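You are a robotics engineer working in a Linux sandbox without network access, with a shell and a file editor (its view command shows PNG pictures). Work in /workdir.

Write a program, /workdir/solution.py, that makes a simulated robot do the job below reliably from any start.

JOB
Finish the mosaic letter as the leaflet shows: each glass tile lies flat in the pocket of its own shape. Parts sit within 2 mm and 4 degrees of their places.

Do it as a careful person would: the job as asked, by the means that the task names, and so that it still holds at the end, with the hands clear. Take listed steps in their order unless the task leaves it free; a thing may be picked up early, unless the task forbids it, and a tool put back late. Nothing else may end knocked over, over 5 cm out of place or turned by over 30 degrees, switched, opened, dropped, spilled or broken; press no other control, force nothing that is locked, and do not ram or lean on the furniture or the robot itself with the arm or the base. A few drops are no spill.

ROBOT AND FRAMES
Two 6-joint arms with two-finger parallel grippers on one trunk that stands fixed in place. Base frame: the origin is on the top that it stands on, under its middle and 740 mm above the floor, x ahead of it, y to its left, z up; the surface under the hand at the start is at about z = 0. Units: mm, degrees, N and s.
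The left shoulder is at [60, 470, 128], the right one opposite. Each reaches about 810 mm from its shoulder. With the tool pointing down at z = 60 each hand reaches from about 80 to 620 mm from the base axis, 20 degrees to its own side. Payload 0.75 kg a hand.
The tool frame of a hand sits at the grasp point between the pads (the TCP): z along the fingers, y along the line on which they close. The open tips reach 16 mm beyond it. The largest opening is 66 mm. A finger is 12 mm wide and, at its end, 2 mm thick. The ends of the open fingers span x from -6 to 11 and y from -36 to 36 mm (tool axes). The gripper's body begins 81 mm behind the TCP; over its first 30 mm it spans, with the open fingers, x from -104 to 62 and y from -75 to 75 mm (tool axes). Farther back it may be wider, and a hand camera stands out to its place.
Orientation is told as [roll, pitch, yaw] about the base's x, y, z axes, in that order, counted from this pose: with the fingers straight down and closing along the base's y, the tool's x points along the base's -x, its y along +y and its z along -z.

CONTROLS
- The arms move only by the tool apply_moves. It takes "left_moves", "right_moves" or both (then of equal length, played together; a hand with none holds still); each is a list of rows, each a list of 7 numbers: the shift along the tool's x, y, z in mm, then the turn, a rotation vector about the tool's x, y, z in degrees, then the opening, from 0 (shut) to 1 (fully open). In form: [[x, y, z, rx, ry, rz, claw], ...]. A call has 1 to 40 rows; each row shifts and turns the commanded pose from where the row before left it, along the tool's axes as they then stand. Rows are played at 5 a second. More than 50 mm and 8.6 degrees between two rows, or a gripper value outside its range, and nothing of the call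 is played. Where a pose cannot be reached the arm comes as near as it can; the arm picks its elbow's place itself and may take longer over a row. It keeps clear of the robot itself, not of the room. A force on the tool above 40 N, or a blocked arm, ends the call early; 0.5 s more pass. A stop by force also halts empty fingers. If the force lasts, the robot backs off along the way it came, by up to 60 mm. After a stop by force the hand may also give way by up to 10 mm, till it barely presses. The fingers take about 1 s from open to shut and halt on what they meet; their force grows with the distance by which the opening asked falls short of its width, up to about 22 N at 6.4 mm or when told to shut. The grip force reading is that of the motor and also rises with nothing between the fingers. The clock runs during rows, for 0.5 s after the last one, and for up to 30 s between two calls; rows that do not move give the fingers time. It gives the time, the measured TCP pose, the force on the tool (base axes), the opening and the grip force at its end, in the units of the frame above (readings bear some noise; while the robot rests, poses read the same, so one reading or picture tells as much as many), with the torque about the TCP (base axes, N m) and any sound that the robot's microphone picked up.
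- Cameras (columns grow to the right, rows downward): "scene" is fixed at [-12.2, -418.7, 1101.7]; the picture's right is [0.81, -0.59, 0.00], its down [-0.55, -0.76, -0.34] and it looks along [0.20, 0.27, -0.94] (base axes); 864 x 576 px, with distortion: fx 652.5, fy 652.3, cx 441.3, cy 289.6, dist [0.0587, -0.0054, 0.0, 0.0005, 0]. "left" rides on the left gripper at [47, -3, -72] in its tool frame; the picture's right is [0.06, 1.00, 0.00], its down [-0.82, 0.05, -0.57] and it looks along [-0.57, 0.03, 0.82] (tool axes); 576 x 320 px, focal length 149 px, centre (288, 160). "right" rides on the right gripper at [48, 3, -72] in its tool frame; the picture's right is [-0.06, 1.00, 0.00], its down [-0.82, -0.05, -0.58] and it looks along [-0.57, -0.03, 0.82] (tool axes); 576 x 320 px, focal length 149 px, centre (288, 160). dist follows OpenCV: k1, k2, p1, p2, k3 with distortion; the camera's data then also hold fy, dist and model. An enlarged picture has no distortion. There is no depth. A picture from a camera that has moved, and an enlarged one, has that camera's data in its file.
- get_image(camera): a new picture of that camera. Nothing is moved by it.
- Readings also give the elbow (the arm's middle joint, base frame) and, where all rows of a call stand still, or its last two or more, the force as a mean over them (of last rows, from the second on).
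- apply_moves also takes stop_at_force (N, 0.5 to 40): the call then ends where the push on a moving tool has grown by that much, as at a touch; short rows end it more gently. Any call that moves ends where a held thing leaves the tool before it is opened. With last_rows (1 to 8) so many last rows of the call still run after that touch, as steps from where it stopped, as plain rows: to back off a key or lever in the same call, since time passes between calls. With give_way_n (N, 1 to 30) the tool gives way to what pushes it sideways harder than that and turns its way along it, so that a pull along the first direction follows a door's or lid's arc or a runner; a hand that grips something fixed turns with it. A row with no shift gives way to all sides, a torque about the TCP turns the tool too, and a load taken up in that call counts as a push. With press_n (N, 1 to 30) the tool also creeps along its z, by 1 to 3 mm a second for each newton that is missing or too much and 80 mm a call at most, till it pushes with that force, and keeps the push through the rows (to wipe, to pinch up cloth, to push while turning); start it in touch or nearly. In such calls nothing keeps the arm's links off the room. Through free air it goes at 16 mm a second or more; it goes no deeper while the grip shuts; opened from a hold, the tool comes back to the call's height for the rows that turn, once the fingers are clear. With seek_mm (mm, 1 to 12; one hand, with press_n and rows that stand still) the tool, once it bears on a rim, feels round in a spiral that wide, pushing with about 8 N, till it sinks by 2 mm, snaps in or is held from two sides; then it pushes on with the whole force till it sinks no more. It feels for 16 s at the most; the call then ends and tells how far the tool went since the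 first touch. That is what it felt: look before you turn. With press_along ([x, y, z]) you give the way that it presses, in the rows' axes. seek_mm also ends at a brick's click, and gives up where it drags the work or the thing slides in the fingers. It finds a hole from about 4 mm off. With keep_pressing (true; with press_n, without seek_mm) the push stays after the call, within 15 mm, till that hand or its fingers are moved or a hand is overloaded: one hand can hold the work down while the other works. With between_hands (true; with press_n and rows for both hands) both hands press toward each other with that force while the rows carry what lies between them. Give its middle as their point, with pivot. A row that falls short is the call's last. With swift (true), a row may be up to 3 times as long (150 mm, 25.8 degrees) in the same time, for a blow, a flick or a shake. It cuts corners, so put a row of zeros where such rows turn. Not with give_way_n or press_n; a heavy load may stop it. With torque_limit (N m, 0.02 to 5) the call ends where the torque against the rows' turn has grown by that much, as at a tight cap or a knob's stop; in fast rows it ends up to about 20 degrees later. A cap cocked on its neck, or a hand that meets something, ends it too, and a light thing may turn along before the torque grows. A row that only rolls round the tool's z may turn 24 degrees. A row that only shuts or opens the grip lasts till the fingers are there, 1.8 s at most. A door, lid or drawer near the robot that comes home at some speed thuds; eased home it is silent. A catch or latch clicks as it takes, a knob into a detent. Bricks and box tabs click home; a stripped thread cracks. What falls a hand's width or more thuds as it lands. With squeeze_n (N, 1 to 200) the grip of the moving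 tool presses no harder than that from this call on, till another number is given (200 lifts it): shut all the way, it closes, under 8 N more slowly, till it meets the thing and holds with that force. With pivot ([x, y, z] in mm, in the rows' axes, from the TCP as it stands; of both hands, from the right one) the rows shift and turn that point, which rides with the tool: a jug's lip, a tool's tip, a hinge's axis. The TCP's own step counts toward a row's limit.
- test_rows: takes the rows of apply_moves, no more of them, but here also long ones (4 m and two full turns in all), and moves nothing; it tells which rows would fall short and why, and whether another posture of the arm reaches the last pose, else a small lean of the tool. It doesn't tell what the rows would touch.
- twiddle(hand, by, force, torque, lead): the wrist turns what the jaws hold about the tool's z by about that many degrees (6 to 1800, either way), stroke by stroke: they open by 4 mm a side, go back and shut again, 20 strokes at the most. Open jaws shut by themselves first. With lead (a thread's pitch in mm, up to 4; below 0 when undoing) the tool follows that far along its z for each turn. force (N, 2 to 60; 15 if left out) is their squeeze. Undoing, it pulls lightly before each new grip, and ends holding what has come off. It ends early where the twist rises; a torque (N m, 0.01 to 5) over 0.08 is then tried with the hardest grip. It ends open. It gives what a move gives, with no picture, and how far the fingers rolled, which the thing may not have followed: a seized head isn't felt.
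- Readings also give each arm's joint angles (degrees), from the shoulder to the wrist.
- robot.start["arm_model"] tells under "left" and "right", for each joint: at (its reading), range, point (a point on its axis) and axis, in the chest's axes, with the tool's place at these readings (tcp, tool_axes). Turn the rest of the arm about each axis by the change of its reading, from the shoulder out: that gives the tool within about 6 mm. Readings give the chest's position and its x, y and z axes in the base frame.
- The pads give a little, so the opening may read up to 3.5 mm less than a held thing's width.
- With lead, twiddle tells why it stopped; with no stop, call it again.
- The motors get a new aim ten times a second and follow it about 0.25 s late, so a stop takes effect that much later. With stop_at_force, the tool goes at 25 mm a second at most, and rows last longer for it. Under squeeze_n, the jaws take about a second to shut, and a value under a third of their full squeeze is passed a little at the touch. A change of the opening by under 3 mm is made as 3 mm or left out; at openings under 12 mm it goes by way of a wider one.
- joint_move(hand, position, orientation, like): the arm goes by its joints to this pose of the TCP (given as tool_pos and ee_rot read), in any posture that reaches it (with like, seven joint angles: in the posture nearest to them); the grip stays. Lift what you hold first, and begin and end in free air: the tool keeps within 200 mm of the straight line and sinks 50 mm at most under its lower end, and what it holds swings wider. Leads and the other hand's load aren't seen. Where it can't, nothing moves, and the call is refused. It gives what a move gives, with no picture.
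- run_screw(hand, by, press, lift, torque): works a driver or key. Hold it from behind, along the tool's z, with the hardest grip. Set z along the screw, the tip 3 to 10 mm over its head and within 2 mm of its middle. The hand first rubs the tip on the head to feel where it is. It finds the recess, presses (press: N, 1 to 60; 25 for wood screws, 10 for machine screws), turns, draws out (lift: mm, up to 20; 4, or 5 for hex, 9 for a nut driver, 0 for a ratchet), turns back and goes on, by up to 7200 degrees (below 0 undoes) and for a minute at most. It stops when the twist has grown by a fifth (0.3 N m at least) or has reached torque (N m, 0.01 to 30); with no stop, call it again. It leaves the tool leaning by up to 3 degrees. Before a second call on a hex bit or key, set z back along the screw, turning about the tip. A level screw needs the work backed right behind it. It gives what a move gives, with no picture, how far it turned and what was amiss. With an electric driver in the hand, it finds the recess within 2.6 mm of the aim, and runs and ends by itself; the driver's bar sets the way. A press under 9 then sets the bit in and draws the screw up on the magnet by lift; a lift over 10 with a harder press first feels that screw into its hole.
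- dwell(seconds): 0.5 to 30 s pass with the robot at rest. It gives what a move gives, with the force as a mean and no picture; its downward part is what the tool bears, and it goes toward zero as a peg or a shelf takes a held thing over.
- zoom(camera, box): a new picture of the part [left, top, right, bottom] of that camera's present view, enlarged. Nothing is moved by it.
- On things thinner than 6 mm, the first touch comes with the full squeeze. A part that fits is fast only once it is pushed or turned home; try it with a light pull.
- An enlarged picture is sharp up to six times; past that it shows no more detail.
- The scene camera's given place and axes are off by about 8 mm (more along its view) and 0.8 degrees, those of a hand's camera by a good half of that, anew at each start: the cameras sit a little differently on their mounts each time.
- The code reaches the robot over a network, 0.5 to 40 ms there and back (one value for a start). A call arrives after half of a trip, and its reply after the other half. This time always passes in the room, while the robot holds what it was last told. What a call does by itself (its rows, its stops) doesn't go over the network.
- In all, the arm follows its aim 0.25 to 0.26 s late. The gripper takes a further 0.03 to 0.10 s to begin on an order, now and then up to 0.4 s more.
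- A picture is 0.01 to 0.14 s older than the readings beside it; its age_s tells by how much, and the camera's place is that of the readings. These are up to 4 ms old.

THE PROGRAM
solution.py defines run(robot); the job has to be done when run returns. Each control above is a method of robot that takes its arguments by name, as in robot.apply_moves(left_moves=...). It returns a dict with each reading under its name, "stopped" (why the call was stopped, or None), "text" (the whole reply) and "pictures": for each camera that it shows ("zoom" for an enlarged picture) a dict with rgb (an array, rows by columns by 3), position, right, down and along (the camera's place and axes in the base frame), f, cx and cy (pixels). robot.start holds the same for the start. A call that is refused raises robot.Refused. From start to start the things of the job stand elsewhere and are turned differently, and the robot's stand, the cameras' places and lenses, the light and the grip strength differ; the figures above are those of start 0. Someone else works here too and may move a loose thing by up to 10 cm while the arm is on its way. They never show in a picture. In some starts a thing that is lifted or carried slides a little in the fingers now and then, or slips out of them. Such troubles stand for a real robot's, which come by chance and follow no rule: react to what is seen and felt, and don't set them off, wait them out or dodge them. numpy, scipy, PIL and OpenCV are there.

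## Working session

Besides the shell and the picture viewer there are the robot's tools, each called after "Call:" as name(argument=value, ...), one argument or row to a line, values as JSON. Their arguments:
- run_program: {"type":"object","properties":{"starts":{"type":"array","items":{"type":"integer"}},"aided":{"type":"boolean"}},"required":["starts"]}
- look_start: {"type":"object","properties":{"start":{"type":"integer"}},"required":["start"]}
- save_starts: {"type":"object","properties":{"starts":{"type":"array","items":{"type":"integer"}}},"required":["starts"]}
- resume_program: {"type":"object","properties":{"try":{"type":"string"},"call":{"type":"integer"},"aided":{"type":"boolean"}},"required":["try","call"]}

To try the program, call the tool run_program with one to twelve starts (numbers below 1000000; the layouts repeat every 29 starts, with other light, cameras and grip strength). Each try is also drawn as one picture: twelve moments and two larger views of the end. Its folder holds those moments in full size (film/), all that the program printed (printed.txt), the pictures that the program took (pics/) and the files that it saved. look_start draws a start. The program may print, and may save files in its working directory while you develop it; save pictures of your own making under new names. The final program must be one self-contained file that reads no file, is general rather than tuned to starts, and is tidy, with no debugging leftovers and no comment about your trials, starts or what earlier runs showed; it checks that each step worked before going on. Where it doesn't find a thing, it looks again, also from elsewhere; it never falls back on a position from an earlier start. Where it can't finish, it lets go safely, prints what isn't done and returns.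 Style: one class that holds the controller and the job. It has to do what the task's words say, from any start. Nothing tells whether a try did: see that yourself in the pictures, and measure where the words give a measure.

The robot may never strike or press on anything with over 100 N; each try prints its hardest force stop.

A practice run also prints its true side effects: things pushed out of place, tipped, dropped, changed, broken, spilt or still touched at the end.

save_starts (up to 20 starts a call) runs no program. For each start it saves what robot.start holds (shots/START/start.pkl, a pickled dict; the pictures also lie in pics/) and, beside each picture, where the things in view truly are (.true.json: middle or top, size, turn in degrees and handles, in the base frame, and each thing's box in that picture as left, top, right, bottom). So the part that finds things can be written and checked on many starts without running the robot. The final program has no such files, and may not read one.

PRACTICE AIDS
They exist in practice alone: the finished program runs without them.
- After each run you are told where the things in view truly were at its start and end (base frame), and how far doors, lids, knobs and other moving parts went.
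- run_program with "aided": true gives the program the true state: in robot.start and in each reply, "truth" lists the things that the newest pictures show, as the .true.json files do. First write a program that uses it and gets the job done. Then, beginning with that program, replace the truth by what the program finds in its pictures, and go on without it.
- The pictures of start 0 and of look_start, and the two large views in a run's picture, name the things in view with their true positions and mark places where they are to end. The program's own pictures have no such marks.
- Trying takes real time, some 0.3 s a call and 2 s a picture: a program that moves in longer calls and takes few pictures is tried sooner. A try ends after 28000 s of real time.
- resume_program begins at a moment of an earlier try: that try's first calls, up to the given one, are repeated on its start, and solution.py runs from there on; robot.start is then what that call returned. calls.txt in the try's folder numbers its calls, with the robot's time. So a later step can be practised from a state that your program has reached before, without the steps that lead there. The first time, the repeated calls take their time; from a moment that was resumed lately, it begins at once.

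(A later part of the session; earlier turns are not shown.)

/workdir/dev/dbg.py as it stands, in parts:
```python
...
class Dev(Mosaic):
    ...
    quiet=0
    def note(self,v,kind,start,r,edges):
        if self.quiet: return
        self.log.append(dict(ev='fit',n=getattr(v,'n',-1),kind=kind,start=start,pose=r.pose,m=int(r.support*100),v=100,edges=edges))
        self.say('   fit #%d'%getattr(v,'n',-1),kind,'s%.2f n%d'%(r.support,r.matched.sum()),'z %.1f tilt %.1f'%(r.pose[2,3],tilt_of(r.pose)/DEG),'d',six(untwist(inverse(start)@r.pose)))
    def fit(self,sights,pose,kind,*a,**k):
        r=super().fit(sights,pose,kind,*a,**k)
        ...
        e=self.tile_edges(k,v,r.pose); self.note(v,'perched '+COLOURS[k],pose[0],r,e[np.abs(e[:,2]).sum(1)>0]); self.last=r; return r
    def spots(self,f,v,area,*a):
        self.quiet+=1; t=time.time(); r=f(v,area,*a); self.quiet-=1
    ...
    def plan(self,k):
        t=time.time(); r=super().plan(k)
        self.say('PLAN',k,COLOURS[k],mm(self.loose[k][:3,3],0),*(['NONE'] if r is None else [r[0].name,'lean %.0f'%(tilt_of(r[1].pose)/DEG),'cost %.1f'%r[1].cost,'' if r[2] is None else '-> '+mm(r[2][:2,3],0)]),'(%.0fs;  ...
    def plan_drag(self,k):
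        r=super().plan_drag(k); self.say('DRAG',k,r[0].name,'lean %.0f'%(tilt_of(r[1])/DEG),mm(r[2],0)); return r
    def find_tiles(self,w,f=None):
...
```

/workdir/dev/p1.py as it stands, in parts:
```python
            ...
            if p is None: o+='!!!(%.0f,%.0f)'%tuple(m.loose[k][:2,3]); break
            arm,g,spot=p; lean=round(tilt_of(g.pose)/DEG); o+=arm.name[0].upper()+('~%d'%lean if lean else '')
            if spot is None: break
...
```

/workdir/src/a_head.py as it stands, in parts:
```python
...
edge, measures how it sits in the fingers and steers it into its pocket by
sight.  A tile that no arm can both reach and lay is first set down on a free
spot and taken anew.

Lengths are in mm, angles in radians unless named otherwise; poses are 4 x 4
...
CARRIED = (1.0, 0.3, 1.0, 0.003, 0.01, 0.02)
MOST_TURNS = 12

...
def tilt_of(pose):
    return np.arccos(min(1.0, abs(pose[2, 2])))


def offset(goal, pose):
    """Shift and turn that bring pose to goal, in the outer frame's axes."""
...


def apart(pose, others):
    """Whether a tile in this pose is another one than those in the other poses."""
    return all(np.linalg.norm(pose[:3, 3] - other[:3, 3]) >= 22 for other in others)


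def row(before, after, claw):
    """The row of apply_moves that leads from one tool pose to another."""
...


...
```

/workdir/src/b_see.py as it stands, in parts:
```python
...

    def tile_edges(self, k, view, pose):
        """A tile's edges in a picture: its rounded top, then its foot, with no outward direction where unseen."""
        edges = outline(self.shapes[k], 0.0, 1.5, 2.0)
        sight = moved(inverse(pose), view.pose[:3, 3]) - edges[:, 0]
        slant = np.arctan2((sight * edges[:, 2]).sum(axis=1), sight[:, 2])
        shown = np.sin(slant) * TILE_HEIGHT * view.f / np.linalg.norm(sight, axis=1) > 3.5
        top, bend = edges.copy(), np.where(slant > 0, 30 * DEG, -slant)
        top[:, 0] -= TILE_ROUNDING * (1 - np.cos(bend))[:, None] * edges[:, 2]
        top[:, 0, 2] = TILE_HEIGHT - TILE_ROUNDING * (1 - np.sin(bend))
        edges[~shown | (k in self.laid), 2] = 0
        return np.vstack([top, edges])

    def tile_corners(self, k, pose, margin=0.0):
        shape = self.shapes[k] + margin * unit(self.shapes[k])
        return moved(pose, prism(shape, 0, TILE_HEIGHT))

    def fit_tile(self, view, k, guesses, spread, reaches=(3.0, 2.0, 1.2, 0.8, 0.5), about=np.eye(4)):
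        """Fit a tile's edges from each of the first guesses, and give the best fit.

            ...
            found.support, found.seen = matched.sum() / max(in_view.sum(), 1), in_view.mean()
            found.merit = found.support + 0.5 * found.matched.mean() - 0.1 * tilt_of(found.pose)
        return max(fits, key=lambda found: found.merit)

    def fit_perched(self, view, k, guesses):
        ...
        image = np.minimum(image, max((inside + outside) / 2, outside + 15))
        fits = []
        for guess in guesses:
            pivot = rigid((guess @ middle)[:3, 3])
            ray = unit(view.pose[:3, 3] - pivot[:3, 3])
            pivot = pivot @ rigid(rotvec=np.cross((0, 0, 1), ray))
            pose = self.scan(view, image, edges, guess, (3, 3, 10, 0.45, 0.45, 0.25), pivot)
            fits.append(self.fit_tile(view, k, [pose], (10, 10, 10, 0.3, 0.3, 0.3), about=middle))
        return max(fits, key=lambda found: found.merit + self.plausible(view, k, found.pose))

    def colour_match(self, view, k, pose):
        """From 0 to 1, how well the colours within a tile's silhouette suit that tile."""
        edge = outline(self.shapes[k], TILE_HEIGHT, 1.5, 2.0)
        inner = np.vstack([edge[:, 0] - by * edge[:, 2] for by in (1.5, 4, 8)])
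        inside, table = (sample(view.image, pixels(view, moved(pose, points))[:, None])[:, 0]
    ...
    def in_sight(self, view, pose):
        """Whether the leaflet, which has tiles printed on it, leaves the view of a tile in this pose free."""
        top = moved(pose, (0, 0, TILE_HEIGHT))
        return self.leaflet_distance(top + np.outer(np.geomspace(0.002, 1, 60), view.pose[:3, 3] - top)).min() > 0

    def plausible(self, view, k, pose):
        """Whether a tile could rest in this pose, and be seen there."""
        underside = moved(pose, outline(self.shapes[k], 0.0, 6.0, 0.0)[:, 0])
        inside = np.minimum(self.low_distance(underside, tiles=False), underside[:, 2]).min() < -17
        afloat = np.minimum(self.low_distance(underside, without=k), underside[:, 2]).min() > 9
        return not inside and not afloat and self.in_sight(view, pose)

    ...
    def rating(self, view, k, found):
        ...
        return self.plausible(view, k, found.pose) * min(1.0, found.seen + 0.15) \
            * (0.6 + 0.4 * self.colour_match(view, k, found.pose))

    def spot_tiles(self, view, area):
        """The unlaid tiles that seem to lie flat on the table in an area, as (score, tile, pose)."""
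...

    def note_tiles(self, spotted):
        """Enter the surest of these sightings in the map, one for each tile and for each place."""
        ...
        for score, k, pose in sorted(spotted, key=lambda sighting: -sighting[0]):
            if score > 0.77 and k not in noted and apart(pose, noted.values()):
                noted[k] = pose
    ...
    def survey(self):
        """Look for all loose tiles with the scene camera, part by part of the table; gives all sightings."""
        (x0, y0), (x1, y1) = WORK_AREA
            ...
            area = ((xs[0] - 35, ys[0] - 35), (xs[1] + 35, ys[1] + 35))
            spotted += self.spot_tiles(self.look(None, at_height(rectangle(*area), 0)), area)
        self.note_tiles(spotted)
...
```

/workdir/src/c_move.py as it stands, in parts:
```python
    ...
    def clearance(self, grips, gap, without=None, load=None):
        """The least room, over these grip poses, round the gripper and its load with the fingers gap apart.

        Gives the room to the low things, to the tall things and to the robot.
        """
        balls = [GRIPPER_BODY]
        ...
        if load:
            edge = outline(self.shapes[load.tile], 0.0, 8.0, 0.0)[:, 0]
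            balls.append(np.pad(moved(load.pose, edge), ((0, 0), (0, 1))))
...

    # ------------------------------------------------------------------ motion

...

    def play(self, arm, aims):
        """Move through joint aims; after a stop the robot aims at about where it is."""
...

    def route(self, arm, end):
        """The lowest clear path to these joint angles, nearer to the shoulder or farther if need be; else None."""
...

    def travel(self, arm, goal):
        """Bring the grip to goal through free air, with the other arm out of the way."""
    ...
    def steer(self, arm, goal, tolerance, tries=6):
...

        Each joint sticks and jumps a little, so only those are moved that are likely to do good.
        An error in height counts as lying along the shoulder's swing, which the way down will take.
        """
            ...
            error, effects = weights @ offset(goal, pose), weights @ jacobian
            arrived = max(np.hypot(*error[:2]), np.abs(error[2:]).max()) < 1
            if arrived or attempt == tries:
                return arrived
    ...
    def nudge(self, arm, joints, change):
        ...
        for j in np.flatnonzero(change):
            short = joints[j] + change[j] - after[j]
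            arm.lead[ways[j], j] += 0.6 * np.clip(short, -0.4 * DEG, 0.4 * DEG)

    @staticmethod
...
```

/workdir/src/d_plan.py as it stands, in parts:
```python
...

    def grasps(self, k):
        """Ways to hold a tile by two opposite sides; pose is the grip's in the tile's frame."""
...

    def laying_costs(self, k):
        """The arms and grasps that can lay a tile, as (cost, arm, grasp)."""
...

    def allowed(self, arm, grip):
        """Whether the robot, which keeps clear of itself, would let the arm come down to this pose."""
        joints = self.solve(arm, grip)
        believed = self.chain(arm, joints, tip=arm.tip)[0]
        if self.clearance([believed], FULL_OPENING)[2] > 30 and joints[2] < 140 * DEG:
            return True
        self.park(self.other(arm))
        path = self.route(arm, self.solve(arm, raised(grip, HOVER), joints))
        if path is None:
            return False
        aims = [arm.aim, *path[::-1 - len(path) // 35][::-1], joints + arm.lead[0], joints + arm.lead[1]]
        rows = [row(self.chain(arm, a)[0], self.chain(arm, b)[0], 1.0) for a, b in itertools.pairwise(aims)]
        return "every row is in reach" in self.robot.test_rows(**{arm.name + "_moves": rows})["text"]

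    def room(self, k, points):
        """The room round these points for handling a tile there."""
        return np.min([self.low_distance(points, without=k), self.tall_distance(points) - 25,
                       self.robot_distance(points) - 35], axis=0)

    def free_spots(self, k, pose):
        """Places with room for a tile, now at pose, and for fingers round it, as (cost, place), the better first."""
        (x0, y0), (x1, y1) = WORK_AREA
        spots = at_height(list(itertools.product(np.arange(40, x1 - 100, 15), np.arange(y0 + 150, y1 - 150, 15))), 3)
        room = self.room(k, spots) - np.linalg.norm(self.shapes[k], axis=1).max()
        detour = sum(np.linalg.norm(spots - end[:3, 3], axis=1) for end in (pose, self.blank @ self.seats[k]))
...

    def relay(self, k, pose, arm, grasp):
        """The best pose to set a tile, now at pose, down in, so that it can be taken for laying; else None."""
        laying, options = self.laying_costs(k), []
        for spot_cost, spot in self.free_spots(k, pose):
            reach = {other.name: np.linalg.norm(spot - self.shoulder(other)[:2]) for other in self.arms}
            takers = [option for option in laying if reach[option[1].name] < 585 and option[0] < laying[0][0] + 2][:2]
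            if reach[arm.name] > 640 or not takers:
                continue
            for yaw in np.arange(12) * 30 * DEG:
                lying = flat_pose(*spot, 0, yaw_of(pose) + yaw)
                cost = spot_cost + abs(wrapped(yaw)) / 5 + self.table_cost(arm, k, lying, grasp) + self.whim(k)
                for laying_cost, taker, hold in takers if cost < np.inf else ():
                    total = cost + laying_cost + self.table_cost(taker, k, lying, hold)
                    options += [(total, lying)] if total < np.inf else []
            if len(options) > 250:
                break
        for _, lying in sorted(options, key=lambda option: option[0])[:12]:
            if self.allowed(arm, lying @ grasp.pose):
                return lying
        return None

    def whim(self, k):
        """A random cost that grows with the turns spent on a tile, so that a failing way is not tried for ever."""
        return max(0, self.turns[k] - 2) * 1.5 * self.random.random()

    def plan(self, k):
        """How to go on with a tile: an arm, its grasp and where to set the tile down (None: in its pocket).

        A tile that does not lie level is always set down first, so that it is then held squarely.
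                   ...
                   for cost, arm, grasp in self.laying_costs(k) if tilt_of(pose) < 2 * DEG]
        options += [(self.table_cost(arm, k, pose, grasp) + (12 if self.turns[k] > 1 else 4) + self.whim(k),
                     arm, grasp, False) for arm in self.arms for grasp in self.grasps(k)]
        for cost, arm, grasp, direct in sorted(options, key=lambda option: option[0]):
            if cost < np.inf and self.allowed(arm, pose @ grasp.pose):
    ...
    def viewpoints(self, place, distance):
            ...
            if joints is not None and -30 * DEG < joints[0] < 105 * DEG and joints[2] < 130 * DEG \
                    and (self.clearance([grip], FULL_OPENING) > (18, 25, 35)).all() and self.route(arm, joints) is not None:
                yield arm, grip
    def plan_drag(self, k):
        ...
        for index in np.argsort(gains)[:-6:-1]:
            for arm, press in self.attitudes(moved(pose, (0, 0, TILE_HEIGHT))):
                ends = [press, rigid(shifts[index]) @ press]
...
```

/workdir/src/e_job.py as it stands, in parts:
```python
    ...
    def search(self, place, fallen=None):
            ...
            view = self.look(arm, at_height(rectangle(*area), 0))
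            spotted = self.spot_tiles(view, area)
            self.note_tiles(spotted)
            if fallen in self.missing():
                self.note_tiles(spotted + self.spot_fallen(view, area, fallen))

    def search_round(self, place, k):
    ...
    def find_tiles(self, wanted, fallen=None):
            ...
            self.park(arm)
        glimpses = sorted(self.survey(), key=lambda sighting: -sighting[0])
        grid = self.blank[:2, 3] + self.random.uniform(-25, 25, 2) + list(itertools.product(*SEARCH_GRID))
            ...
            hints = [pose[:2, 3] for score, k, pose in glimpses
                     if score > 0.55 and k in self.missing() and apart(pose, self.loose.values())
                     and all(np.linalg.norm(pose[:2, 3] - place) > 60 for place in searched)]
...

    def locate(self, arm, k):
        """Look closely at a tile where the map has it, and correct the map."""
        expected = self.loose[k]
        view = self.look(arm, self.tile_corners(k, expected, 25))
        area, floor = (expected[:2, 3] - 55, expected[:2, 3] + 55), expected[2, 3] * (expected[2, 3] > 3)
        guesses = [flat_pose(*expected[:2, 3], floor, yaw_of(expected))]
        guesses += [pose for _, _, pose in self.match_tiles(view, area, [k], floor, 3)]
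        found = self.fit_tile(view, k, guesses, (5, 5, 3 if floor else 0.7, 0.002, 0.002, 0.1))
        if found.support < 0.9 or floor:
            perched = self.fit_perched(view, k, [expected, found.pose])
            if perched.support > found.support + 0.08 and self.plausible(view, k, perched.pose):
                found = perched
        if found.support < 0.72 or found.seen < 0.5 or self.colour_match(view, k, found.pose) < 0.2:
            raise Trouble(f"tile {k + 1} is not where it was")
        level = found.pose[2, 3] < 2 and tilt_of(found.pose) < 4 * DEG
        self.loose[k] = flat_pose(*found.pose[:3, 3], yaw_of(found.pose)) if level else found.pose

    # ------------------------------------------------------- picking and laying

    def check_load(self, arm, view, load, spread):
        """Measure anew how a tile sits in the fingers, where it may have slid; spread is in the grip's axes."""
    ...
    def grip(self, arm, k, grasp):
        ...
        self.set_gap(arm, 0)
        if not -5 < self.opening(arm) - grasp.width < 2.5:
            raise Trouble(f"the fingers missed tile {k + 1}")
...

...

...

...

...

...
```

View /workdir/dev/view/s.png

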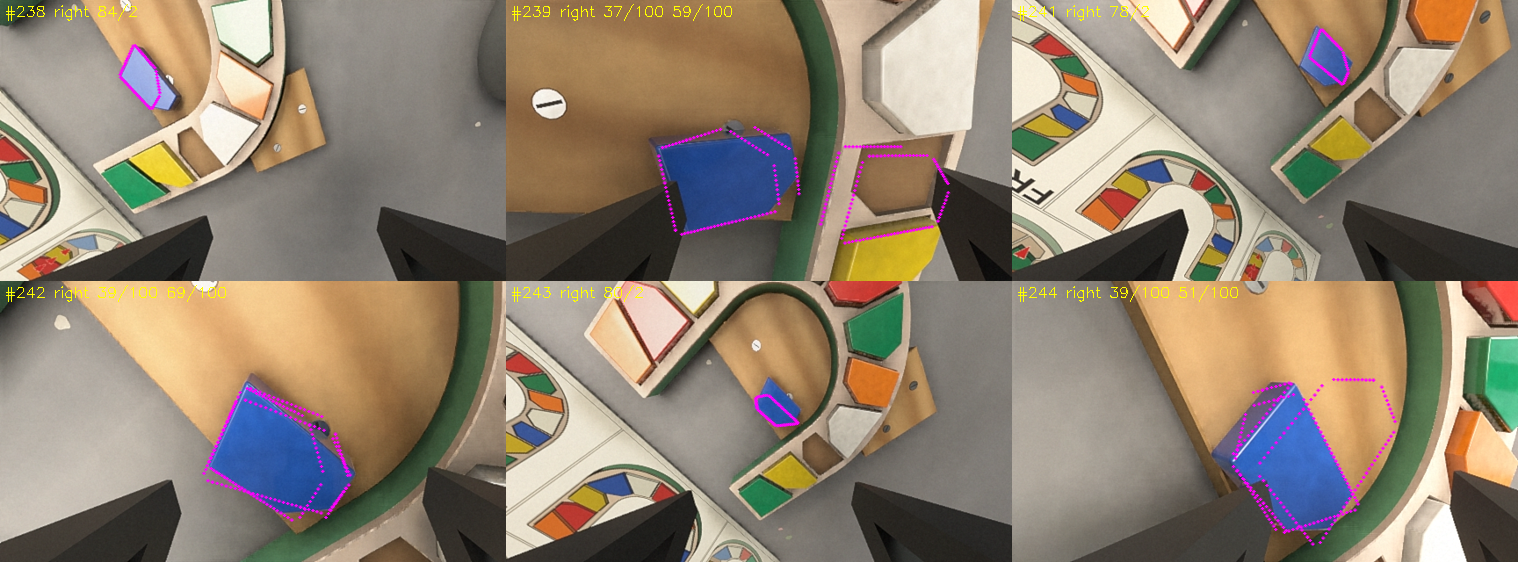

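```bash
cd /workdir; rm -rf dev/src_v2; cp -r src dev/src_v2; python3 - <<'E'
def sub(s,a,b,new):
    i=s.index(a); j=s.index(b,i) if b else len(s); return s[:i]+new+s[j:]
def rep(s,a,b):
    assert s.count(a)==1,(s.count(a),a); return s.replace(a,b)
# ---- head
s=open('src/a_head.py').read()
s=rep(s,'    return np.arccos(min(1.0, abs(pose[2, 2])))','    return np.arccos(np.clip(pose[2, 2], -1, 1))')
s=rep(s,'MOST_TURNS = 12','MOST_LEAN = 51 * DEG\nMOST_TURNS = 16')
s=rep(s,'def row(before','''def tumbled(middle):
    """Poses of a tile with its middle at this place, either face up and turned every way."""
    return [flat_pose(*middle, yaw) @ rigid(rotvec=(over, 0, 0)) @ rigid((0, 0, -TILE_HEIGHT / 2))
            for over in (0, np.pi) for yaw in np.arange(10) * 36 * DEG]


def middle_of(pose):
    return moved(pose, (0, 0, TILE_HEIGHT / 2))


def row(before''')
s=rep(s,'return all(np.linalg.norm(pose[:3, 3] - other[:3, 3]) >= 22 for other in others)','return all(np.linalg.norm(middle_of(pose) - middle_of(other)) >= 22 for other in others)')
s=rep(s,'''A tile that no arm can both reach and lay is first set down on a free
spot and taken anew.''','''A tile that no arm can both reach and lay is first set down on a free
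spot and taken anew; one that has fallen is looked for and, if need be, turned
face up again.''')
open('src/a_head.py','w').write(s)
# ---- see
s=open('src/b_see.py').read()
s=sub(s,'    def tile_edges(','    def tile_corners(','''    def tile_edges(self, k, view, pose):
        """A tile's edges in a picture: its near face, then its far one, with no outward direction where unseen."""
        edges = outline(self.shapes[k], 0.0, 1.5, 2.0)
        eye = moved(inverse(pose), view.pose[:3, 3])
        sight = (*eye[:2], max(eye[2], TILE_HEIGHT - eye[2])) - edges[:, 0]
        slant = np.arctan2((sight * edges[:, 2]).sum(axis=1), sight[:, 2])
        shown = np.sin(slant) * TILE_HEIGHT * view.f / np.linalg.norm(sight, axis=1) > 3.5
        near, bend = edges.copy(), np.where(slant > 0, 30 * DEG, -slant)
        near[:, 0] -= TILE_ROUNDING * (1 - np.cos(bend))[:, None] * edges[:, 2]
        near[:, 0, 2] = TILE_HEIGHT - TILE_ROUNDING * (1 - np.sin(bend))
        edges[~shown | (k in self.laid), 2] = 0
        edges = np.vstack([near, edges])
        if eye[2] < TILE_HEIGHT / 2:
            edges[:, 0, 2] = TILE_HEIGHT - edges[:, 0, 2]
        return edges

''')
s=rep(s,'- 0.1 * tilt_of(found.pose)','- 0.1 * min(tilt_of(found.pose), 0.6)')
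s=sub(s,'        fits = []\n        for guess in guesses:\n            pivot','    def colour_match(','''        fits = []
        for guess in guesses:
            ray = unit(view.pose[:3, 3] - middle_of(guess))
            pivot = rigid(middle_of(guess), np.cross((0, 0, 1), ray))
            pose = self.scan(view, image, edges, guess, (3, 3, 10, 0.5, 0.5, 0.25), pivot)
            found = self.fit_tile(view, k, [pose], (10, 10, 10, 0.3, 0.3, 0.3), about=middle)
            found.merit += self.plausible(view, k, found.pose)
            fits.append(found)
            if found.support > 0.96 and found.merit > 2:
                break
        return max(fits, key=lambda found: found.merit)

''')
s=rep(s,'        top = moved(pose, (0, 0, TILE_HEIGHT))\n        return self.leaflet_distance(top + np.outer(np.geomspace(0.002, 1, 60), view.pose[:3, 3] - top)).min() > 0',
 '        ray = middle_of(pose) + np.outer(np.geomspace(0.002, 1, 60), view.pose[:3, 3] - middle_of(pose))\n        return self.leaflet_distance(ray).min() > 0')
s=sub(s,'        underside = moved(pose, outline','        return not inside','''        edge = moved(pose, np.vstack([outline(self.shapes[k], z, 6.0, 0.0)[:, 0] for z in (0.0, TILE_HEIGHT)]))
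        inside = np.minimum(self.low_distance(edge, tiles=False), edge[:, 2]).min() < -17
        afloat = np.minimum(self.low_distance(edge, without=k), edge[:, 2]).min() > 12
''')
s=rep(s,'(0.6 + 0.4 * self.colour_match(view, k, found.pose))','(0.75 + 0.25 * self.colour_match(view, k, found.pose))')
s=sub(s,'    def spot_tiles(','    def note_tiles(','''    def glimpse_tiles(self, view, area):
        """The unlaid tiles that seem to lie flat on the table in an area, as (score, tile, pose), the best first."""
        glimpses = []
        for share, k, pose in self.match_tiles(view, area, self.unlaid(), 0.0, 5):
            if share > 0.35 and self.colour_match(view, k, pose) > 0:
                found = self.fit_tile(view, k, [pose], (5, 5, 1, 0.003, 0.003, 0.2), (3.0, 2.0, 1.2, 0.8))
                glimpses.append(((share + found.support) / 2 * self.rating(view, k, found), k,
                                 flat_pose(*found.pose[:2, 3], 0, yaw_of(found.pose))))
        return sorted((glimpse for glimpse in glimpses if glimpse[0] > 0.5), key=lambda glimpse: -glimpse[0])

    def spot_tiles(self, arm, glimpses):
        """Enlarge each place where a glimpse does not agree with the map; gives the sightings made there."""
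        spotted, places = [], []
        for score, k, place in glimpses:
            if score > 0.6 and apart(place, places) and (k not in self.loose or apart(place, [self.loose[k]])):
                view = self.look(arm, self.tile_corners(k, place, 20))
                for j, pose in [glimpse[1:] for glimpse in glimpses if not apart(glimpse[2], [place])]:
                    found = self.fit_tile(view, j, [pose], (5, 5, 4, 0.01, 0.01, 0.2))
                    spotted.append((found.support * self.rating(view, j, found), j, pose))
            places.append(place)
        return spotted

    def spot_fallen(self, arm, view, area, k):
        """Sightings of a tile lying anyhow in an area, from the patches of its colour that nothing accounts for."""
        height = 0.8 * RIM_HEIGHT
        ground = np.stack(np.meshgrid(*(np.arange(a, b, 2.0) for a, b in zip(*area))), axis=-1)
        known = [self.tile_corners(j, pose) for j, pose in self.tile_poses().items() if COLOURS[j] == COLOURS[k]]
        colour = self.contrast(view, COLOURS[k], rigid((*np.mean(area, axis=0), height)))
        colour[self.hidden(view, view.covers + known, 0) > 0] = np.nan
        patches = np.nan_to_num(sample(colour, pixels(view, at_height(ground, height))), nan=-50)
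        patches = cv2.GaussianBlur(cv2.erode(patches, disc(3)), (0, 0), 3)
        spotted = []
        for _ in range(10):
            middle = ground.reshape(-1, 2)[patches.argmax()]
            patches[np.linalg.norm(ground - middle, axis=-1) < 25] = -np.inf
            guesses = tumbled((*middle, height))
            if max(self.colour_match(view, k, guess) for guess in guesses[::4]) > 0.3 \\
                    and self.in_sight(view, guesses[0]):
                close = self.look(arm, self.tile_corners(k, guesses[0], 30))
                found = self.fit_perched(close, k, guesses)
                spotted.append((found.support * self.rating(close, k, found), k, found.pose))
                if spotted[-1][0] > 0.9 or len(spotted) == 3:
                    break
        return spotted

''')
s=rep(s,'if score > 0.77 and','if score > 0.8 and')
s=rep(s,'part by part of the table; gives all sightings.','part by part of the table; gives all glimpses.')
s=rep(s,'''        (x0, y0), (x1, y1) = WORK_AREA
        spotted = []
''','''        (x0, y0), (x1, y1) = WORK_AREA
        glimpses = []
''')
s=sub(s,'            spotted += self.spot_tiles(self.look(None',None,'''            glimpses += self.glimpse_tiles(self.look(None, at_height(rectangle(*area), 0)), area)
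        glimpses.sort(key=lambda glimpse: -glimpse[0])
        self.note_tiles(self.spot_tiles(None, glimpses))
        return glimpses
''')
open('src/b_see.py','w').write(s)
# ---- move
s=open('src/c_move.py').read()
s=rep(s,'''        """The least room, over these grip poses, round the gripper and its load with the fingers gap apart.

        Gives the room to the low things, to the tall things and to the robot.
''','''        """The room round the gripper and its load, with the fingers gap apart, at each of these grip poses.

        The columns give the room to the low things and the table, to the tall things and to the robot.
''')
s=sub(s,'            edge = outline(self.shapes[load.tile]','    # ------------------------------------------------------------------ motion','''            edge = np.vstack([outline(self.shapes[load.tile], z, 8.0, 0.0)[:, 0] for z in (0.0, TILE_HEIGHT)])
            balls.append(np.pad(moved(load.pose, edge), ((0, 0), (0, 1))))
        balls = np.vstack(balls)
        points = np.array([moved(grip, balls[:, :3]) for grip in grips])
        low = np.minimum(self.low_distance(points, without=without), points[..., 2] + 3)
        return (np.array([low, self.tall_distance(points), self.robot_distance(points)]) - balls[:, 3]).min(axis=2).T

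''')
s=sub(s,'    def route(','    def travel(','''    def detour(self, arm, joints, height, radii):
        """Joint angles that lead from these up to a height, and then to within two distances from the shoulder."""
        pose = self.forward(arm, joints)[0]
        above = raised(pose, max(0.0, height - pose[2, 3]))
        outward = (pose[:3, 3] - self.shoulder(arm)) * (1, 1, 0)
        radius = np.linalg.norm(outward)
        aside = rigid(unit(outward) * (np.clip(radius, *radii) - radius)) @ above
        return [joints] + [via for via in (self.solve(arm, above, joints), self.solve(arm, aside, joints))
                           if via is not None]

    def route(self, arm, end):
        """The lowest path with room to spare to these joint angles, else the one with the most room, else None."""
        start = self.joints(arm)
        gripper = max(arm.gap, self.opening(arm)), arm.load.tile if arm.load else None, arm.load
        ends = np.array([self.forward(arm, joints)[0] for joints in (start, end)])
        at_ends, least_elbow = self.clearance(ends, *gripper) - 2, min(4, self.elbow_room(arm, start) - 1)
        best, best_spare = None, -np.inf
        for radii, height in itertools.product(((0, np.inf), (0, 560), (0, 400), (320, 400), (0, 280)),
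                                               (0, 45, 70, 90, 120, 180)):
            corners = self.detour(arm, start, height, radii) + self.detour(arm, end, height, radii)[::-1]
            path = self.waypoints(arm, corners, 40)
            fine = np.vstack([path, (path[1:] + path[:-1]) / 2])
            grips = np.array([self.forward(arm, joints)[0] for joints in fine])
            room = self.clearance(grips, *gripper)
            if (room < np.minimum((9, 15, 25), at_ends.min(axis=0))).any() \\
                    or min(self.elbow_room(arm, joints) for joints in fine) < least_elbow:
                continue
            away = np.linalg.norm(grips[:, None, :2, 3] - ends[:, :2, 3], axis=-1)
            spare = (room[:, 0] - np.minimum(19, (at_ends[:, 0] + 0.5 * away).min(axis=1))).min()
            if spare >= 0:
                return path
            if spare > best_spare + 1:
                best, best_spare = path, spare
        return best

''')
s=rep(s,'''        Each joint sticks and jumps a little, so only those are moved that are likely to do good.
''','''        Each joint sticks and jumps a little, so only those are moved that are likely to do good, and the
        tolerance widens to its double with the tries.
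''')
s=rep(s,'np.abs(error[2:]).max()) < 1\n','np.abs(error[2:]).max()) < 1 + (attempt / tries) ** 2\n')
s=rep(s,'''            short = joints[j] + change[j] - after[j]
            arm.lead[ways[j], j] += 0.6 * np.clip(short, -0.4 * DEG, 0.4 * DEG)
''','''            short = (joints[j] + change[j] - after[j]) * np.sign(change[j])
            arm.lead[ways[j], j] += 0.6 * np.clip(short, -1.0 * DEG, 0.4 * DEG) * np.sign(change[j])
''')
open('src/c_move.py','w').write(s)
# ---- plan
s=open('src/d_plan.py').read()
s=sub(s,'    def grasps(','    def laying_costs(','''    def rests(self, k):
        """How a tile can rest on the table, as (stages from face up, pose): face up, on a side, or face down."""
        shape, rests = self.shapes[k], [(0, np.eye(4))]
        for a, b, normal in zip(shape, np.roll(shape, -1, axis=0), side_normals(shape)):
            if min(-a @ unit(b - a), b @ unit(b - a)) > 7:
                rests.append((1, rigid((0, 0, a @ normal), np.cross((*normal, 0), (0, 0, -90 * DEG)))))
        return rests + [(2, rigid((0, 0, TILE_HEIGHT), (np.pi, 0, 0)))]

    def grasps(self, k):
        """Ways to hold a tile by two opposite sides, from either face.

        pose is the grip's in the tile's frame; stage and rest tell how the hand can best set the tile down.
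        """
        shape, normals, rests = self.shapes[k], side_normals(self.shapes[k]), self.rests(k)
        grasps = []
        for sides in map(list, itertools.permutations(range(len(shape)), 2)):
            skew = np.arccos(np.clip(-normals[sides[0]] @ normals[sides[1]], -1, 1))
            across = unit(normals[sides[0]] - normals[sides[1]])
            along = np.array([across[1], -across[0]])
            spans = np.sort([shape[sides] @ along, np.roll(shape, -1, axis=0)[sides] @ along], axis=0)
            low, high = spans[0].max(), spans[1].min()
            if skew > 25 * DEG or high - low < 6:
                continue
            margin = min(6.0, (high - low) / 2)
            spot = np.clip(0, low + margin, high - margin) * along
            faces = (normals[sides] * (shape[sides] - spot)).sum(axis=1) / (normals[sides] @ across)
            width, cost = faces[0] - faces[1], (skew / (9 * DEG)) ** 2 + 0.05 * np.linalg.norm(spot)
            for over, lean in itertools.product((0, np.pi), np.arange(-4, 5) * 12 * DEG) if width < 57 else ():
                height = TILE_HEIGHT / 2 + np.cos(over) * (GRIP_HEIGHT + 3 * abs(np.sin(lean)) - TILE_HEIGHT / 2)
                pose = hand_pose(*(spot + faces.mean() * across), height, np.arctan2(along[1], along[0])) \\
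                    @ rigid(rotvec=(0, over + lean, 0))
                stage, rest = min(rests, key=lambda rest: rest[0] + 3 * (lean_of(rest[1] @ pose) > MOST_LEAN))
                grasps.append(SimpleNamespace(pose=pose, width=width, cost=cost, stage=stage, rest=rest))
        return grasps

    def strain(self, arm, grip, hover):
        """A cost for holding the grip at this pose and above it; infinite out of reach."""
        joints = self.solve(arm, grip) if lean_of(grip) < MOST_LEAN + 5 * DEG else None
        above = None if joints is None else self.solve(arm, raised(grip, hover), joints)
        if above is None:
            return np.inf
        elbow, roll = min(joints[2], above[2]) / DEG, abs(joints[5]) / DEG
        return (lean_of(grip) / (14 * DEG)) ** 2 + max(0, 48 - elbow) / 15 + max(0, 30 - elbow) + max(0, roll - 160) / 3

    def table_cost(self, arm, k, pose, grasp):
        """A cost for taking a tile from this pose, or leaving it there; infinite if that cannot be done."""
        grip = pose @ grasp.pose
        cost = grasp.cost + self.strain(arm, grip, HOVER)
        if cost == np.inf:
            return cost
        room = self.clearance([grip, raised(grip, HOVER)], grasp.width + 7, without=k).min(axis=0)
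        return cost + (np.maximum((9, 12, 25) - room, 0) / (3, 4, 10)).sum() if room.min() > 0.5 else np.inf

''')
s=sub(s,'    def allowed(','    def room(','''    def allowed(self, arm, grip):
        """Whether the robot, which keeps clear of itself, would let the arm come down to this pose and a bit nearer."""
        joints = self.solve(arm, grip)
        believed = self.chain(arm, joints, tip=arm.tip)[0]
        if self.clearance([believed], FULL_OPENING)[0, 2] > 40 and joints[2] < 138 * DEG:
            return True
        self.park(self.other(arm))
        nearest = min([part - grip[:2, 3] for part in (MAST[0, :2], *(self.shoulder(a)[:2] for a in self.arms))],
                      key=np.linalg.norm)
        nearer = [self.solve(arm, rigid((*6 * unit(nearest), z)) @ grip, joints) for z in (HOVER, -2)]
        path = self.route(arm, self.solve(arm, raised(grip, HOVER), joints))
        if path is None or any(joints is None for joints in nearer):
            return False
        aims = [arm.aim, *path[::-1 - len(path) // 35][::-1], *nearer]
        rows = [row(self.chain(arm, a)[0], self.chain(arm, b)[0], 1.0) for a, b in itertools.pairwise(aims)]
        return "every row is in reach" in self.robot.test_rows(**{arm.name + "_moves": rows})["text"]

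''')
s=sub(s,'    def relay(','    def whim(','''    def relay(self, k, pose, arm, grasp):
        """The best pose to set a tile, now at pose, down in, so that the next grasp gets it further; else None."""
        if grasp.stage:
            onward = [(hold.cost, arm, hold) for hold in self.grasps(k)
                      if hold.stage < grasp.stage and lean_of(grasp.rest @ hold.pose) < MOST_LEAN]
            onward.sort(key=lambda option: option[0])
        else:
            onward = self.laying_costs(k)
        options = []
        for spot_cost, spot in self.free_spots(k, pose):
            reach = {other.name: np.linalg.norm(spot - self.shoulder(other)[:2]) for other in self.arms}
            takers = [option for option in onward if reach[option[1].name] < 585 and option[0] < onward[0][0] + 2]
            if reach[arm.name] > 640 or not takers:
                continue
            for yaw in np.arange(12) * 30 * DEG:
                lying = flat_pose(*spot, 0, yaw_of(pose) + yaw) @ grasp.rest
                cost = spot_cost + abs(wrapped(yaw)) / 5 + self.table_cost(arm, k, lying, grasp) + self.whim(k)
                for onward_cost, taker, hold in takers[:2] if cost < np.inf else ():
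                    total = cost + onward_cost + self.table_cost(taker, k, lying, hold)
                    options += [(total, lying)] if total < np.inf else []
            if len(options) > 250:
                break
        for _, lying in sorted(options, key=lambda option: option[0])[:12]:
            if self.allowed(arm, lying @ grasp.pose):
                return lying
        return None

''')
s=rep(s,'''(12 if self.turns[k] > 1 else 4) + self.whim(k),
                     arm, grasp, False)''','''(12 if self.turns[k] > 1 else 4)
                     + 25 * grasp.stage + self.whim(k), arm, grasp, False)
                   ''')
s=rep(s,'''                    for arm in self.arms for grasp in self.grasps(k)]''','''                    for arm in self.arms for grasp in self.grasps(k)]''')
s=rep(s,'''                    and (self.clearance([grip], FULL_OPENING) > (18, 25, 35)).all() and self.route(arm, joints) is not None:''','''                    and (self.clearance([grip], FULL_OPENING) > (18, 25, 35)).all() \\
                    and self.route(arm, joints) is not None:''')
s=rep(s,'self.attitudes(moved(pose, (0, 0, TILE_HEIGHT)))','self.attitudes(middle_of(pose) + (0, 0, TILE_HEIGHT / 2))')
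open('src/d_plan.py','w').write(s)
s=open('src/a_head.py').read()
s=rep(s,'def offset(goal','''def lean_of(grip):
    return np.pi - tilt_of(grip)


def offset(goal''')
open('src/a_head.py','w').write(s)
# ---- job
s=open('src/e_job.py').read()
s=rep(s,'''            spotted = self.spot_tiles(view, area)
            self.note_tiles(spotted)
            if fallen in self.missing():
                self.note_tiles(spotted + self.spot_fallen(view, area, fallen))
''','''            spotted = self.spot_tiles(arm, self.glimpse_tiles(view, area))
            if fallen in self.missing() and not any(k == fallen and score > 0.93 for score, k, _ in spotted):
                self.note_tiles([sighting for sighting in spotted if sighting[1] != fallen])
                spotted += self.spot_fallen(arm, view, area, fallen)
            self.note_tiles(spotted)
''')
s=rep(s,'glimpses = sorted(self.survey(), key=lambda sighting: -sighting[0])','glimpses = self.survey()')
s=rep(s,'if score > 0.55 and k in self.missing()','if score > 0.6 and k in self.missing()')
s=sub(s,'    def locate(','    # ------------------------------------------------------- picking','''    def locate(self, arm, k):
        """Look closely at a tile where the map has it, and correct the map; tells whether it lies about as mapped."""
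        expected = self.loose[k]
        view = self.look(arm, self.tile_corners(k, expected, 25))
        area, floor = (expected[:2, 3] - 55, expected[:2, 3] + 55), expected[2, 3] * (expected[2, 3] > 3)
        guesses = [flat_pose(*expected[:2, 3], floor, yaw_of(expected))]
        guesses += [pose for _, _, pose in self.match_tiles(view, area, [k], floor, 3)]
        found = self.fit_tile(view, k, guesses, (5, 5, 3 if floor else 0.7, 0.002, 0.002, 0.1))
        if found.support < 0.9 or floor:
            perched = self.fit_perched(view, k, [expected, found.pose, *tumbled(middle_of(expected))])
            if perched.support > found.support + 0.08 and self.plausible(view, k, perched.pose):
                found = perched
        if found.support < 0.72 or found.seen < 0.5 or self.colour_match(view, k, found.pose) < 0.2:
            raise Trouble(f"tile {k + 1} is not where it was")
        level = found.pose[2, 3] < 2 and tilt_of(found.pose) < 4 * DEG
        self.loose[k] = flat_pose(*found.pose[:3, 3], yaw_of(found.pose)) if level else found.pose
        shift, turn = np.linalg.norm(offset(self.loose[k], expected).reshape(2, 3), axis=1)
        return shift < 15 and turn < 10 * DEG

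''')
s=rep(s,'(1.0, 1.0, 0.6 * DEG, 1.5 * DEG)) \\','(1.0, 1.0, 0.6 * DEG, 1.5 * DEG), 9) \\')
s=rep(s,'''        if not -5 < self.opening(arm) - grasp.width < 2.5:''','''        if not -5 < self.opening(arm) - grasp.width < 3.5:''')
s=rep(s,'''        lying = self.grip_pose(arm) @ load.pose
        self.loose[k] = flat_pose(*lying[:2, 3], 0, yaw_of(lying))
''','''        astray = offset(self.grip_pose(arm) @ load.pose, spot)
        self.loose[k] = flat_pose(*(spot[:2, 3] + astray[:2]), 0, astray[5]) @ rigid((*-spot[:2, 3], 0)) @ spot
''')
s=rep(s,'without=k)[0] < -1.0 or self.strain(arm, goal, 15) == np.inf:','without=k)[0, 0] < -1 or self.strain(arm, goal, 15) == np.inf:')
s=sub(s,'    def drag(','    # ----------------------------------------------------------------- the job','''    def drag(self, k):
        """Draw a tile that cannot be gripped toward more room, with the shut fingers on its top."""
        arm, press, shift = self.plan_drag(k)
        expected, arm.gap = self.loose[k], FULL_OPENING
        self.travel(arm, raised(press, HOVER))
        if self.locate(arm, k):
            press = rigid(middle_of(self.loose[k]) - middle_of(expected)) @ press
            self.set_gap(arm, 0)
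            self.steer(arm, raised(press, 10), (1.5, 4.0, 2.0 * DEG, 4.0 * DEG), 3)
            for goal in (press, rigid(shift) @ press):
                self.shift(arm, raised(goal, -min(1.5 + self.turns[k] / 2, 5)))
            self.rise(arm, HOVER)
            self.search_round(self.loose.pop(k)[:3, 3] + shift, k)

    def handle(self, k):
        """Take a tile one stage further."""
        plan = self.plan(k)
        if plan is None:
            self.drag(k)
            return
        arm, grasp, spot = plan
        arm.gap = min(grasp.width + 16, FULL_OPENING)
        self.travel(arm, raised(self.loose[k] @ grasp.pose, HOVER))
        if not self.locate(arm, k):
            return
        self.pick(arm, k, grasp)
        if spot is None:
            self.lay(arm)
            self.verify(k, arm)
        else:
            self.set_down(arm, spot)

''')
open('src/e_job.py','w').write(s)
# ---- dev
s=open('dev/dbg.py').read()
s=sub(s,'    def spots(self','    def play(self','''    def spots(self,tag,f,*a):
        self.quiet+=1; t=time.time(); n=self.n; r=f(*a); self.quiet-=1
        o=['%d:%.2f(%.0f,%.0f%s)'%(k,s,*p[:2,3],',%.0f,t%.0f'%(p[2,3],tilt_of(p)/DEG) if tag=='FALLEN' else '') for s,k,p in r if s>.6 or tag=='FALLEN']
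        if o: self.say('  spot #%d-%d'%(n-(tag=='glimpse'),self.n-1),tag,*o,'%.0fs'%(time.time()-t))
        return r
    def glimpse_tiles(self,*a): return self.spots('glimpse',super().glimpse_tiles,*a)
    def spot_tiles(self,*a): return self.spots('close',super().spot_tiles,*a)
    def spot_fallen(self,*a): return self.spots('FALLEN',super().spot_fallen,*a)
    def search(self,p,*a): self.say('  search',mm(p[:2],0)); super().search(p,*a)
    def route(self,arm,end):
        t=time.time(); r=super().route(arm,end)
        if r is not None and arm.load:
            G=[self.forward(arm,q)[0] for q in r]; c=self.clearance(G,self.opening(arm),arm.load.tile,arm.load)[:,0]; self.say('   route n%d zmax %.0f mid-room %.0f %.1fs'%(len(r),max(g[2,3] for g in G),c[3:-3].min() if len(r)>6 else -1,time.time()-t))
        return r
''')
s=s.replace("(tilt_of(r[1].pose)/DEG),'cost %.1f'%r[1].cost","(lean_of(self.loose[k]@r[1].pose)/DEG),'stage %d tilt %.0f cost %.1f'%(r[1].stage,tilt_of(self.loose[k])/DEG,r[1].cost)").replace("(tilt_of(r[1])/DEG)","(lean_of(r[1])/DEG)")
s=s.replace("        self.log.append(dict(ev='fit',n=getattr(v,'n',-1),kind=kind,start=start,pose=r.pose,m=int(r.support*100),v=100,edges=edges))\n","        self.log.append(dict(ev='fit',n=getattr(v,'n',-1),kind=kind,start=start,pose=r.pose,m=int(r.support*100),v=100,edges=edges))\n        if self.quiet: return\n").replace("    def note(self,v,kind,start,r,edges):\n        if self.quiet: return\n","    def note(self,v,kind,start,r,edges):\n        if self.quiet and (self.quiet>1 or not kind.startswith('perched')): return\n")
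open('dev/dbg.py','w').write(s)
E
sed -i 's/lean=round(tilt_of(g.pose)\/DEG)/lean=round(lean_of(g.pose)\/DEG)/' dev/p1.py
bash dev/build.sh dev/dbg.py dev/s3.py; grep -n "clearance(" src/*.py | cut -c1-170; grep -n -B3 -A3 "25 \* grasp.stage" src/d_plan.py; cd dev; python3 p1.py 0 1 8 16 25
```

```text
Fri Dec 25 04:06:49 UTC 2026
src/c_move.py:121:    def clearance(self, grips, gap, without=None, load=None):
src/c_move.py:213:        at_ends, least_elbow = self.clearance(ends, *gripper) - 2, min(4, self.elbow_room(arm, start) - 1)
src/c_move.py:221:            room = self.clearance(grips, *gripper)
src/c_move.py:385:            if self.solve(arm, goal) is not None and self.clearance([goal], arm.gap).min() > 25:
src/d_plan.py:53:        room = self.clearance([grip, raised(grip, HOVER)], grasp.width + 7, without=k).min(axis=0)
src/d_plan.py:64:            if cost < 9 and self.clearance([raised(grip, 2)], grasp.width + 5, without=k).min() > 0.8:
src/d_plan.py:72:        if self.clearance([believed], FULL_OPENING)[0, 2] > 40 and joints[2] < 138 * DEG:
src/d_plan.py:161:                    and (self.clearance([grip], FULL_OPENING) > (18, 25, 35)).all() \
src/d_plan.py:176:                        and self.clearance(ends, 0.0, without=k).min() > 1 and self.allowed(arm, press):
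src/e_job.py:155:            if self.clearance([goal], self.opening(arm), without=k)[0, 0] < -1 or self.strain(arm, goal, 15) == np.inf:
136-        options = [(cost + self.table_cost(arm, k, pose, grasp) + self.whim(k), arm, grasp, True)
137-                   for cost, arm, grasp in self.laying_costs(k) if tilt_of(pose) < 2 * DEG]
138-        options += [(self.table_cost(arm, k, pose, grasp) + (12 if self.turns[k] > 1 else 4)
139:                     + 25 * grasp.stage + self.whim(k), arm, grasp, False)
140-                    for arm in self.arms for grasp in self.grasps(k)]
141-        for cost, arm, grasp, direct in sorted(options, key=lambda option: option[0]):
142-            if cost < np.inf and self.allowed(arm, pose @ grasp.pose):
0 [ 302. -110.] 0R 1L 2R 3L 4R 5L~12 6R 7R 8L>R 9R~12 10L>R 11R 11s
1 [252. -10.] 0L 1L 2R~12 3L 4R 5L 6R 7R 8L 9L>R 10L>R 11? 11s
8 [302. 140.] 0R>L 1L 2R>L 3L 4R>L 5L 6R~12 7R~12 8L 9L 10L 11R>L 19s
16 [ 302. -110.] 0R 1L 2R 3L 4R 5R 6? 7R 8R 9L>R 10L>R 11R 10s
25 [ 302. -110.] 0R 1L 2R 3L 4R 5R 6R 7R 8L>R 9L>R 10L>R 11R 14s
```

```bash
cd /workdir && ls && ls dev src runs | head -150 && wc -l src/*.py && cat dev/build.sh
```

```text
__pycache__
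dev
pics
runs
shots
solution.py
src
start0
dev:
b1.py
b2.py
b3.py
blank1.pkl
build.sh
c1.py
c2.py
cal.pkl
core.py
dbg.py
e1.py
e2.py
e3.py
e4.py
e5.py
f1.py
f2.py
fit.py
g1.py
k1.py
k2.py
kin.py
lib.py
n1.py
n2.py
n3.py
n4.py
nd.py
p1.py
plot.py
polys0.pkl
q.py
r1.py
r2.py
rs.py
s1.py
s2.py
s3.py
s4.py
s5.py
sheet.py
show.py
src_v1
src_v2
st.py
t1.py
t10.py
t2.py
t3.py
t4.py
t5.py
t6.py
t7.py
t8.py
t9.py
util.py
view
w1.py
w2.py
z1.py

runs:
002_start1
004_start2
005_start3
006_start3
007_start7
008_start12
008_start3
009_start6
010_start12
010_start19
010_start27
011_start1
011_start10
011_start12
011_start3
012_start1
012_start10
012_start12
012_start3
013_start12
013_start3
014_start3
015_start1
015_start10
015_start12
015_start3
016_start12
017_start12
018_start1
018_start10
018_start23
018_start25
018_start27
018_start3
019_start0
019_start1
019_start16
019_start25
019_start27
019_start8
020_start25
021_start25

src:
a_head.py
b_see.py
c_move.py
d_plan.py
e_job.py
z_run.py
  299 src/a_head.py
  421 src/b_see.py
  404 src/c_move.py
  178 src/d_plan.py
  318 src/e_job.py
    4 src/z_run.py
 1624 total
#!/bin/bash
# usage: build.sh [dev scripts]
cd /workdir; cat src/[a-y]_*.py > dev/core.py; cat dev/core.py "$@" > solution.py; python3 -m py_compile solution.py; date
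```

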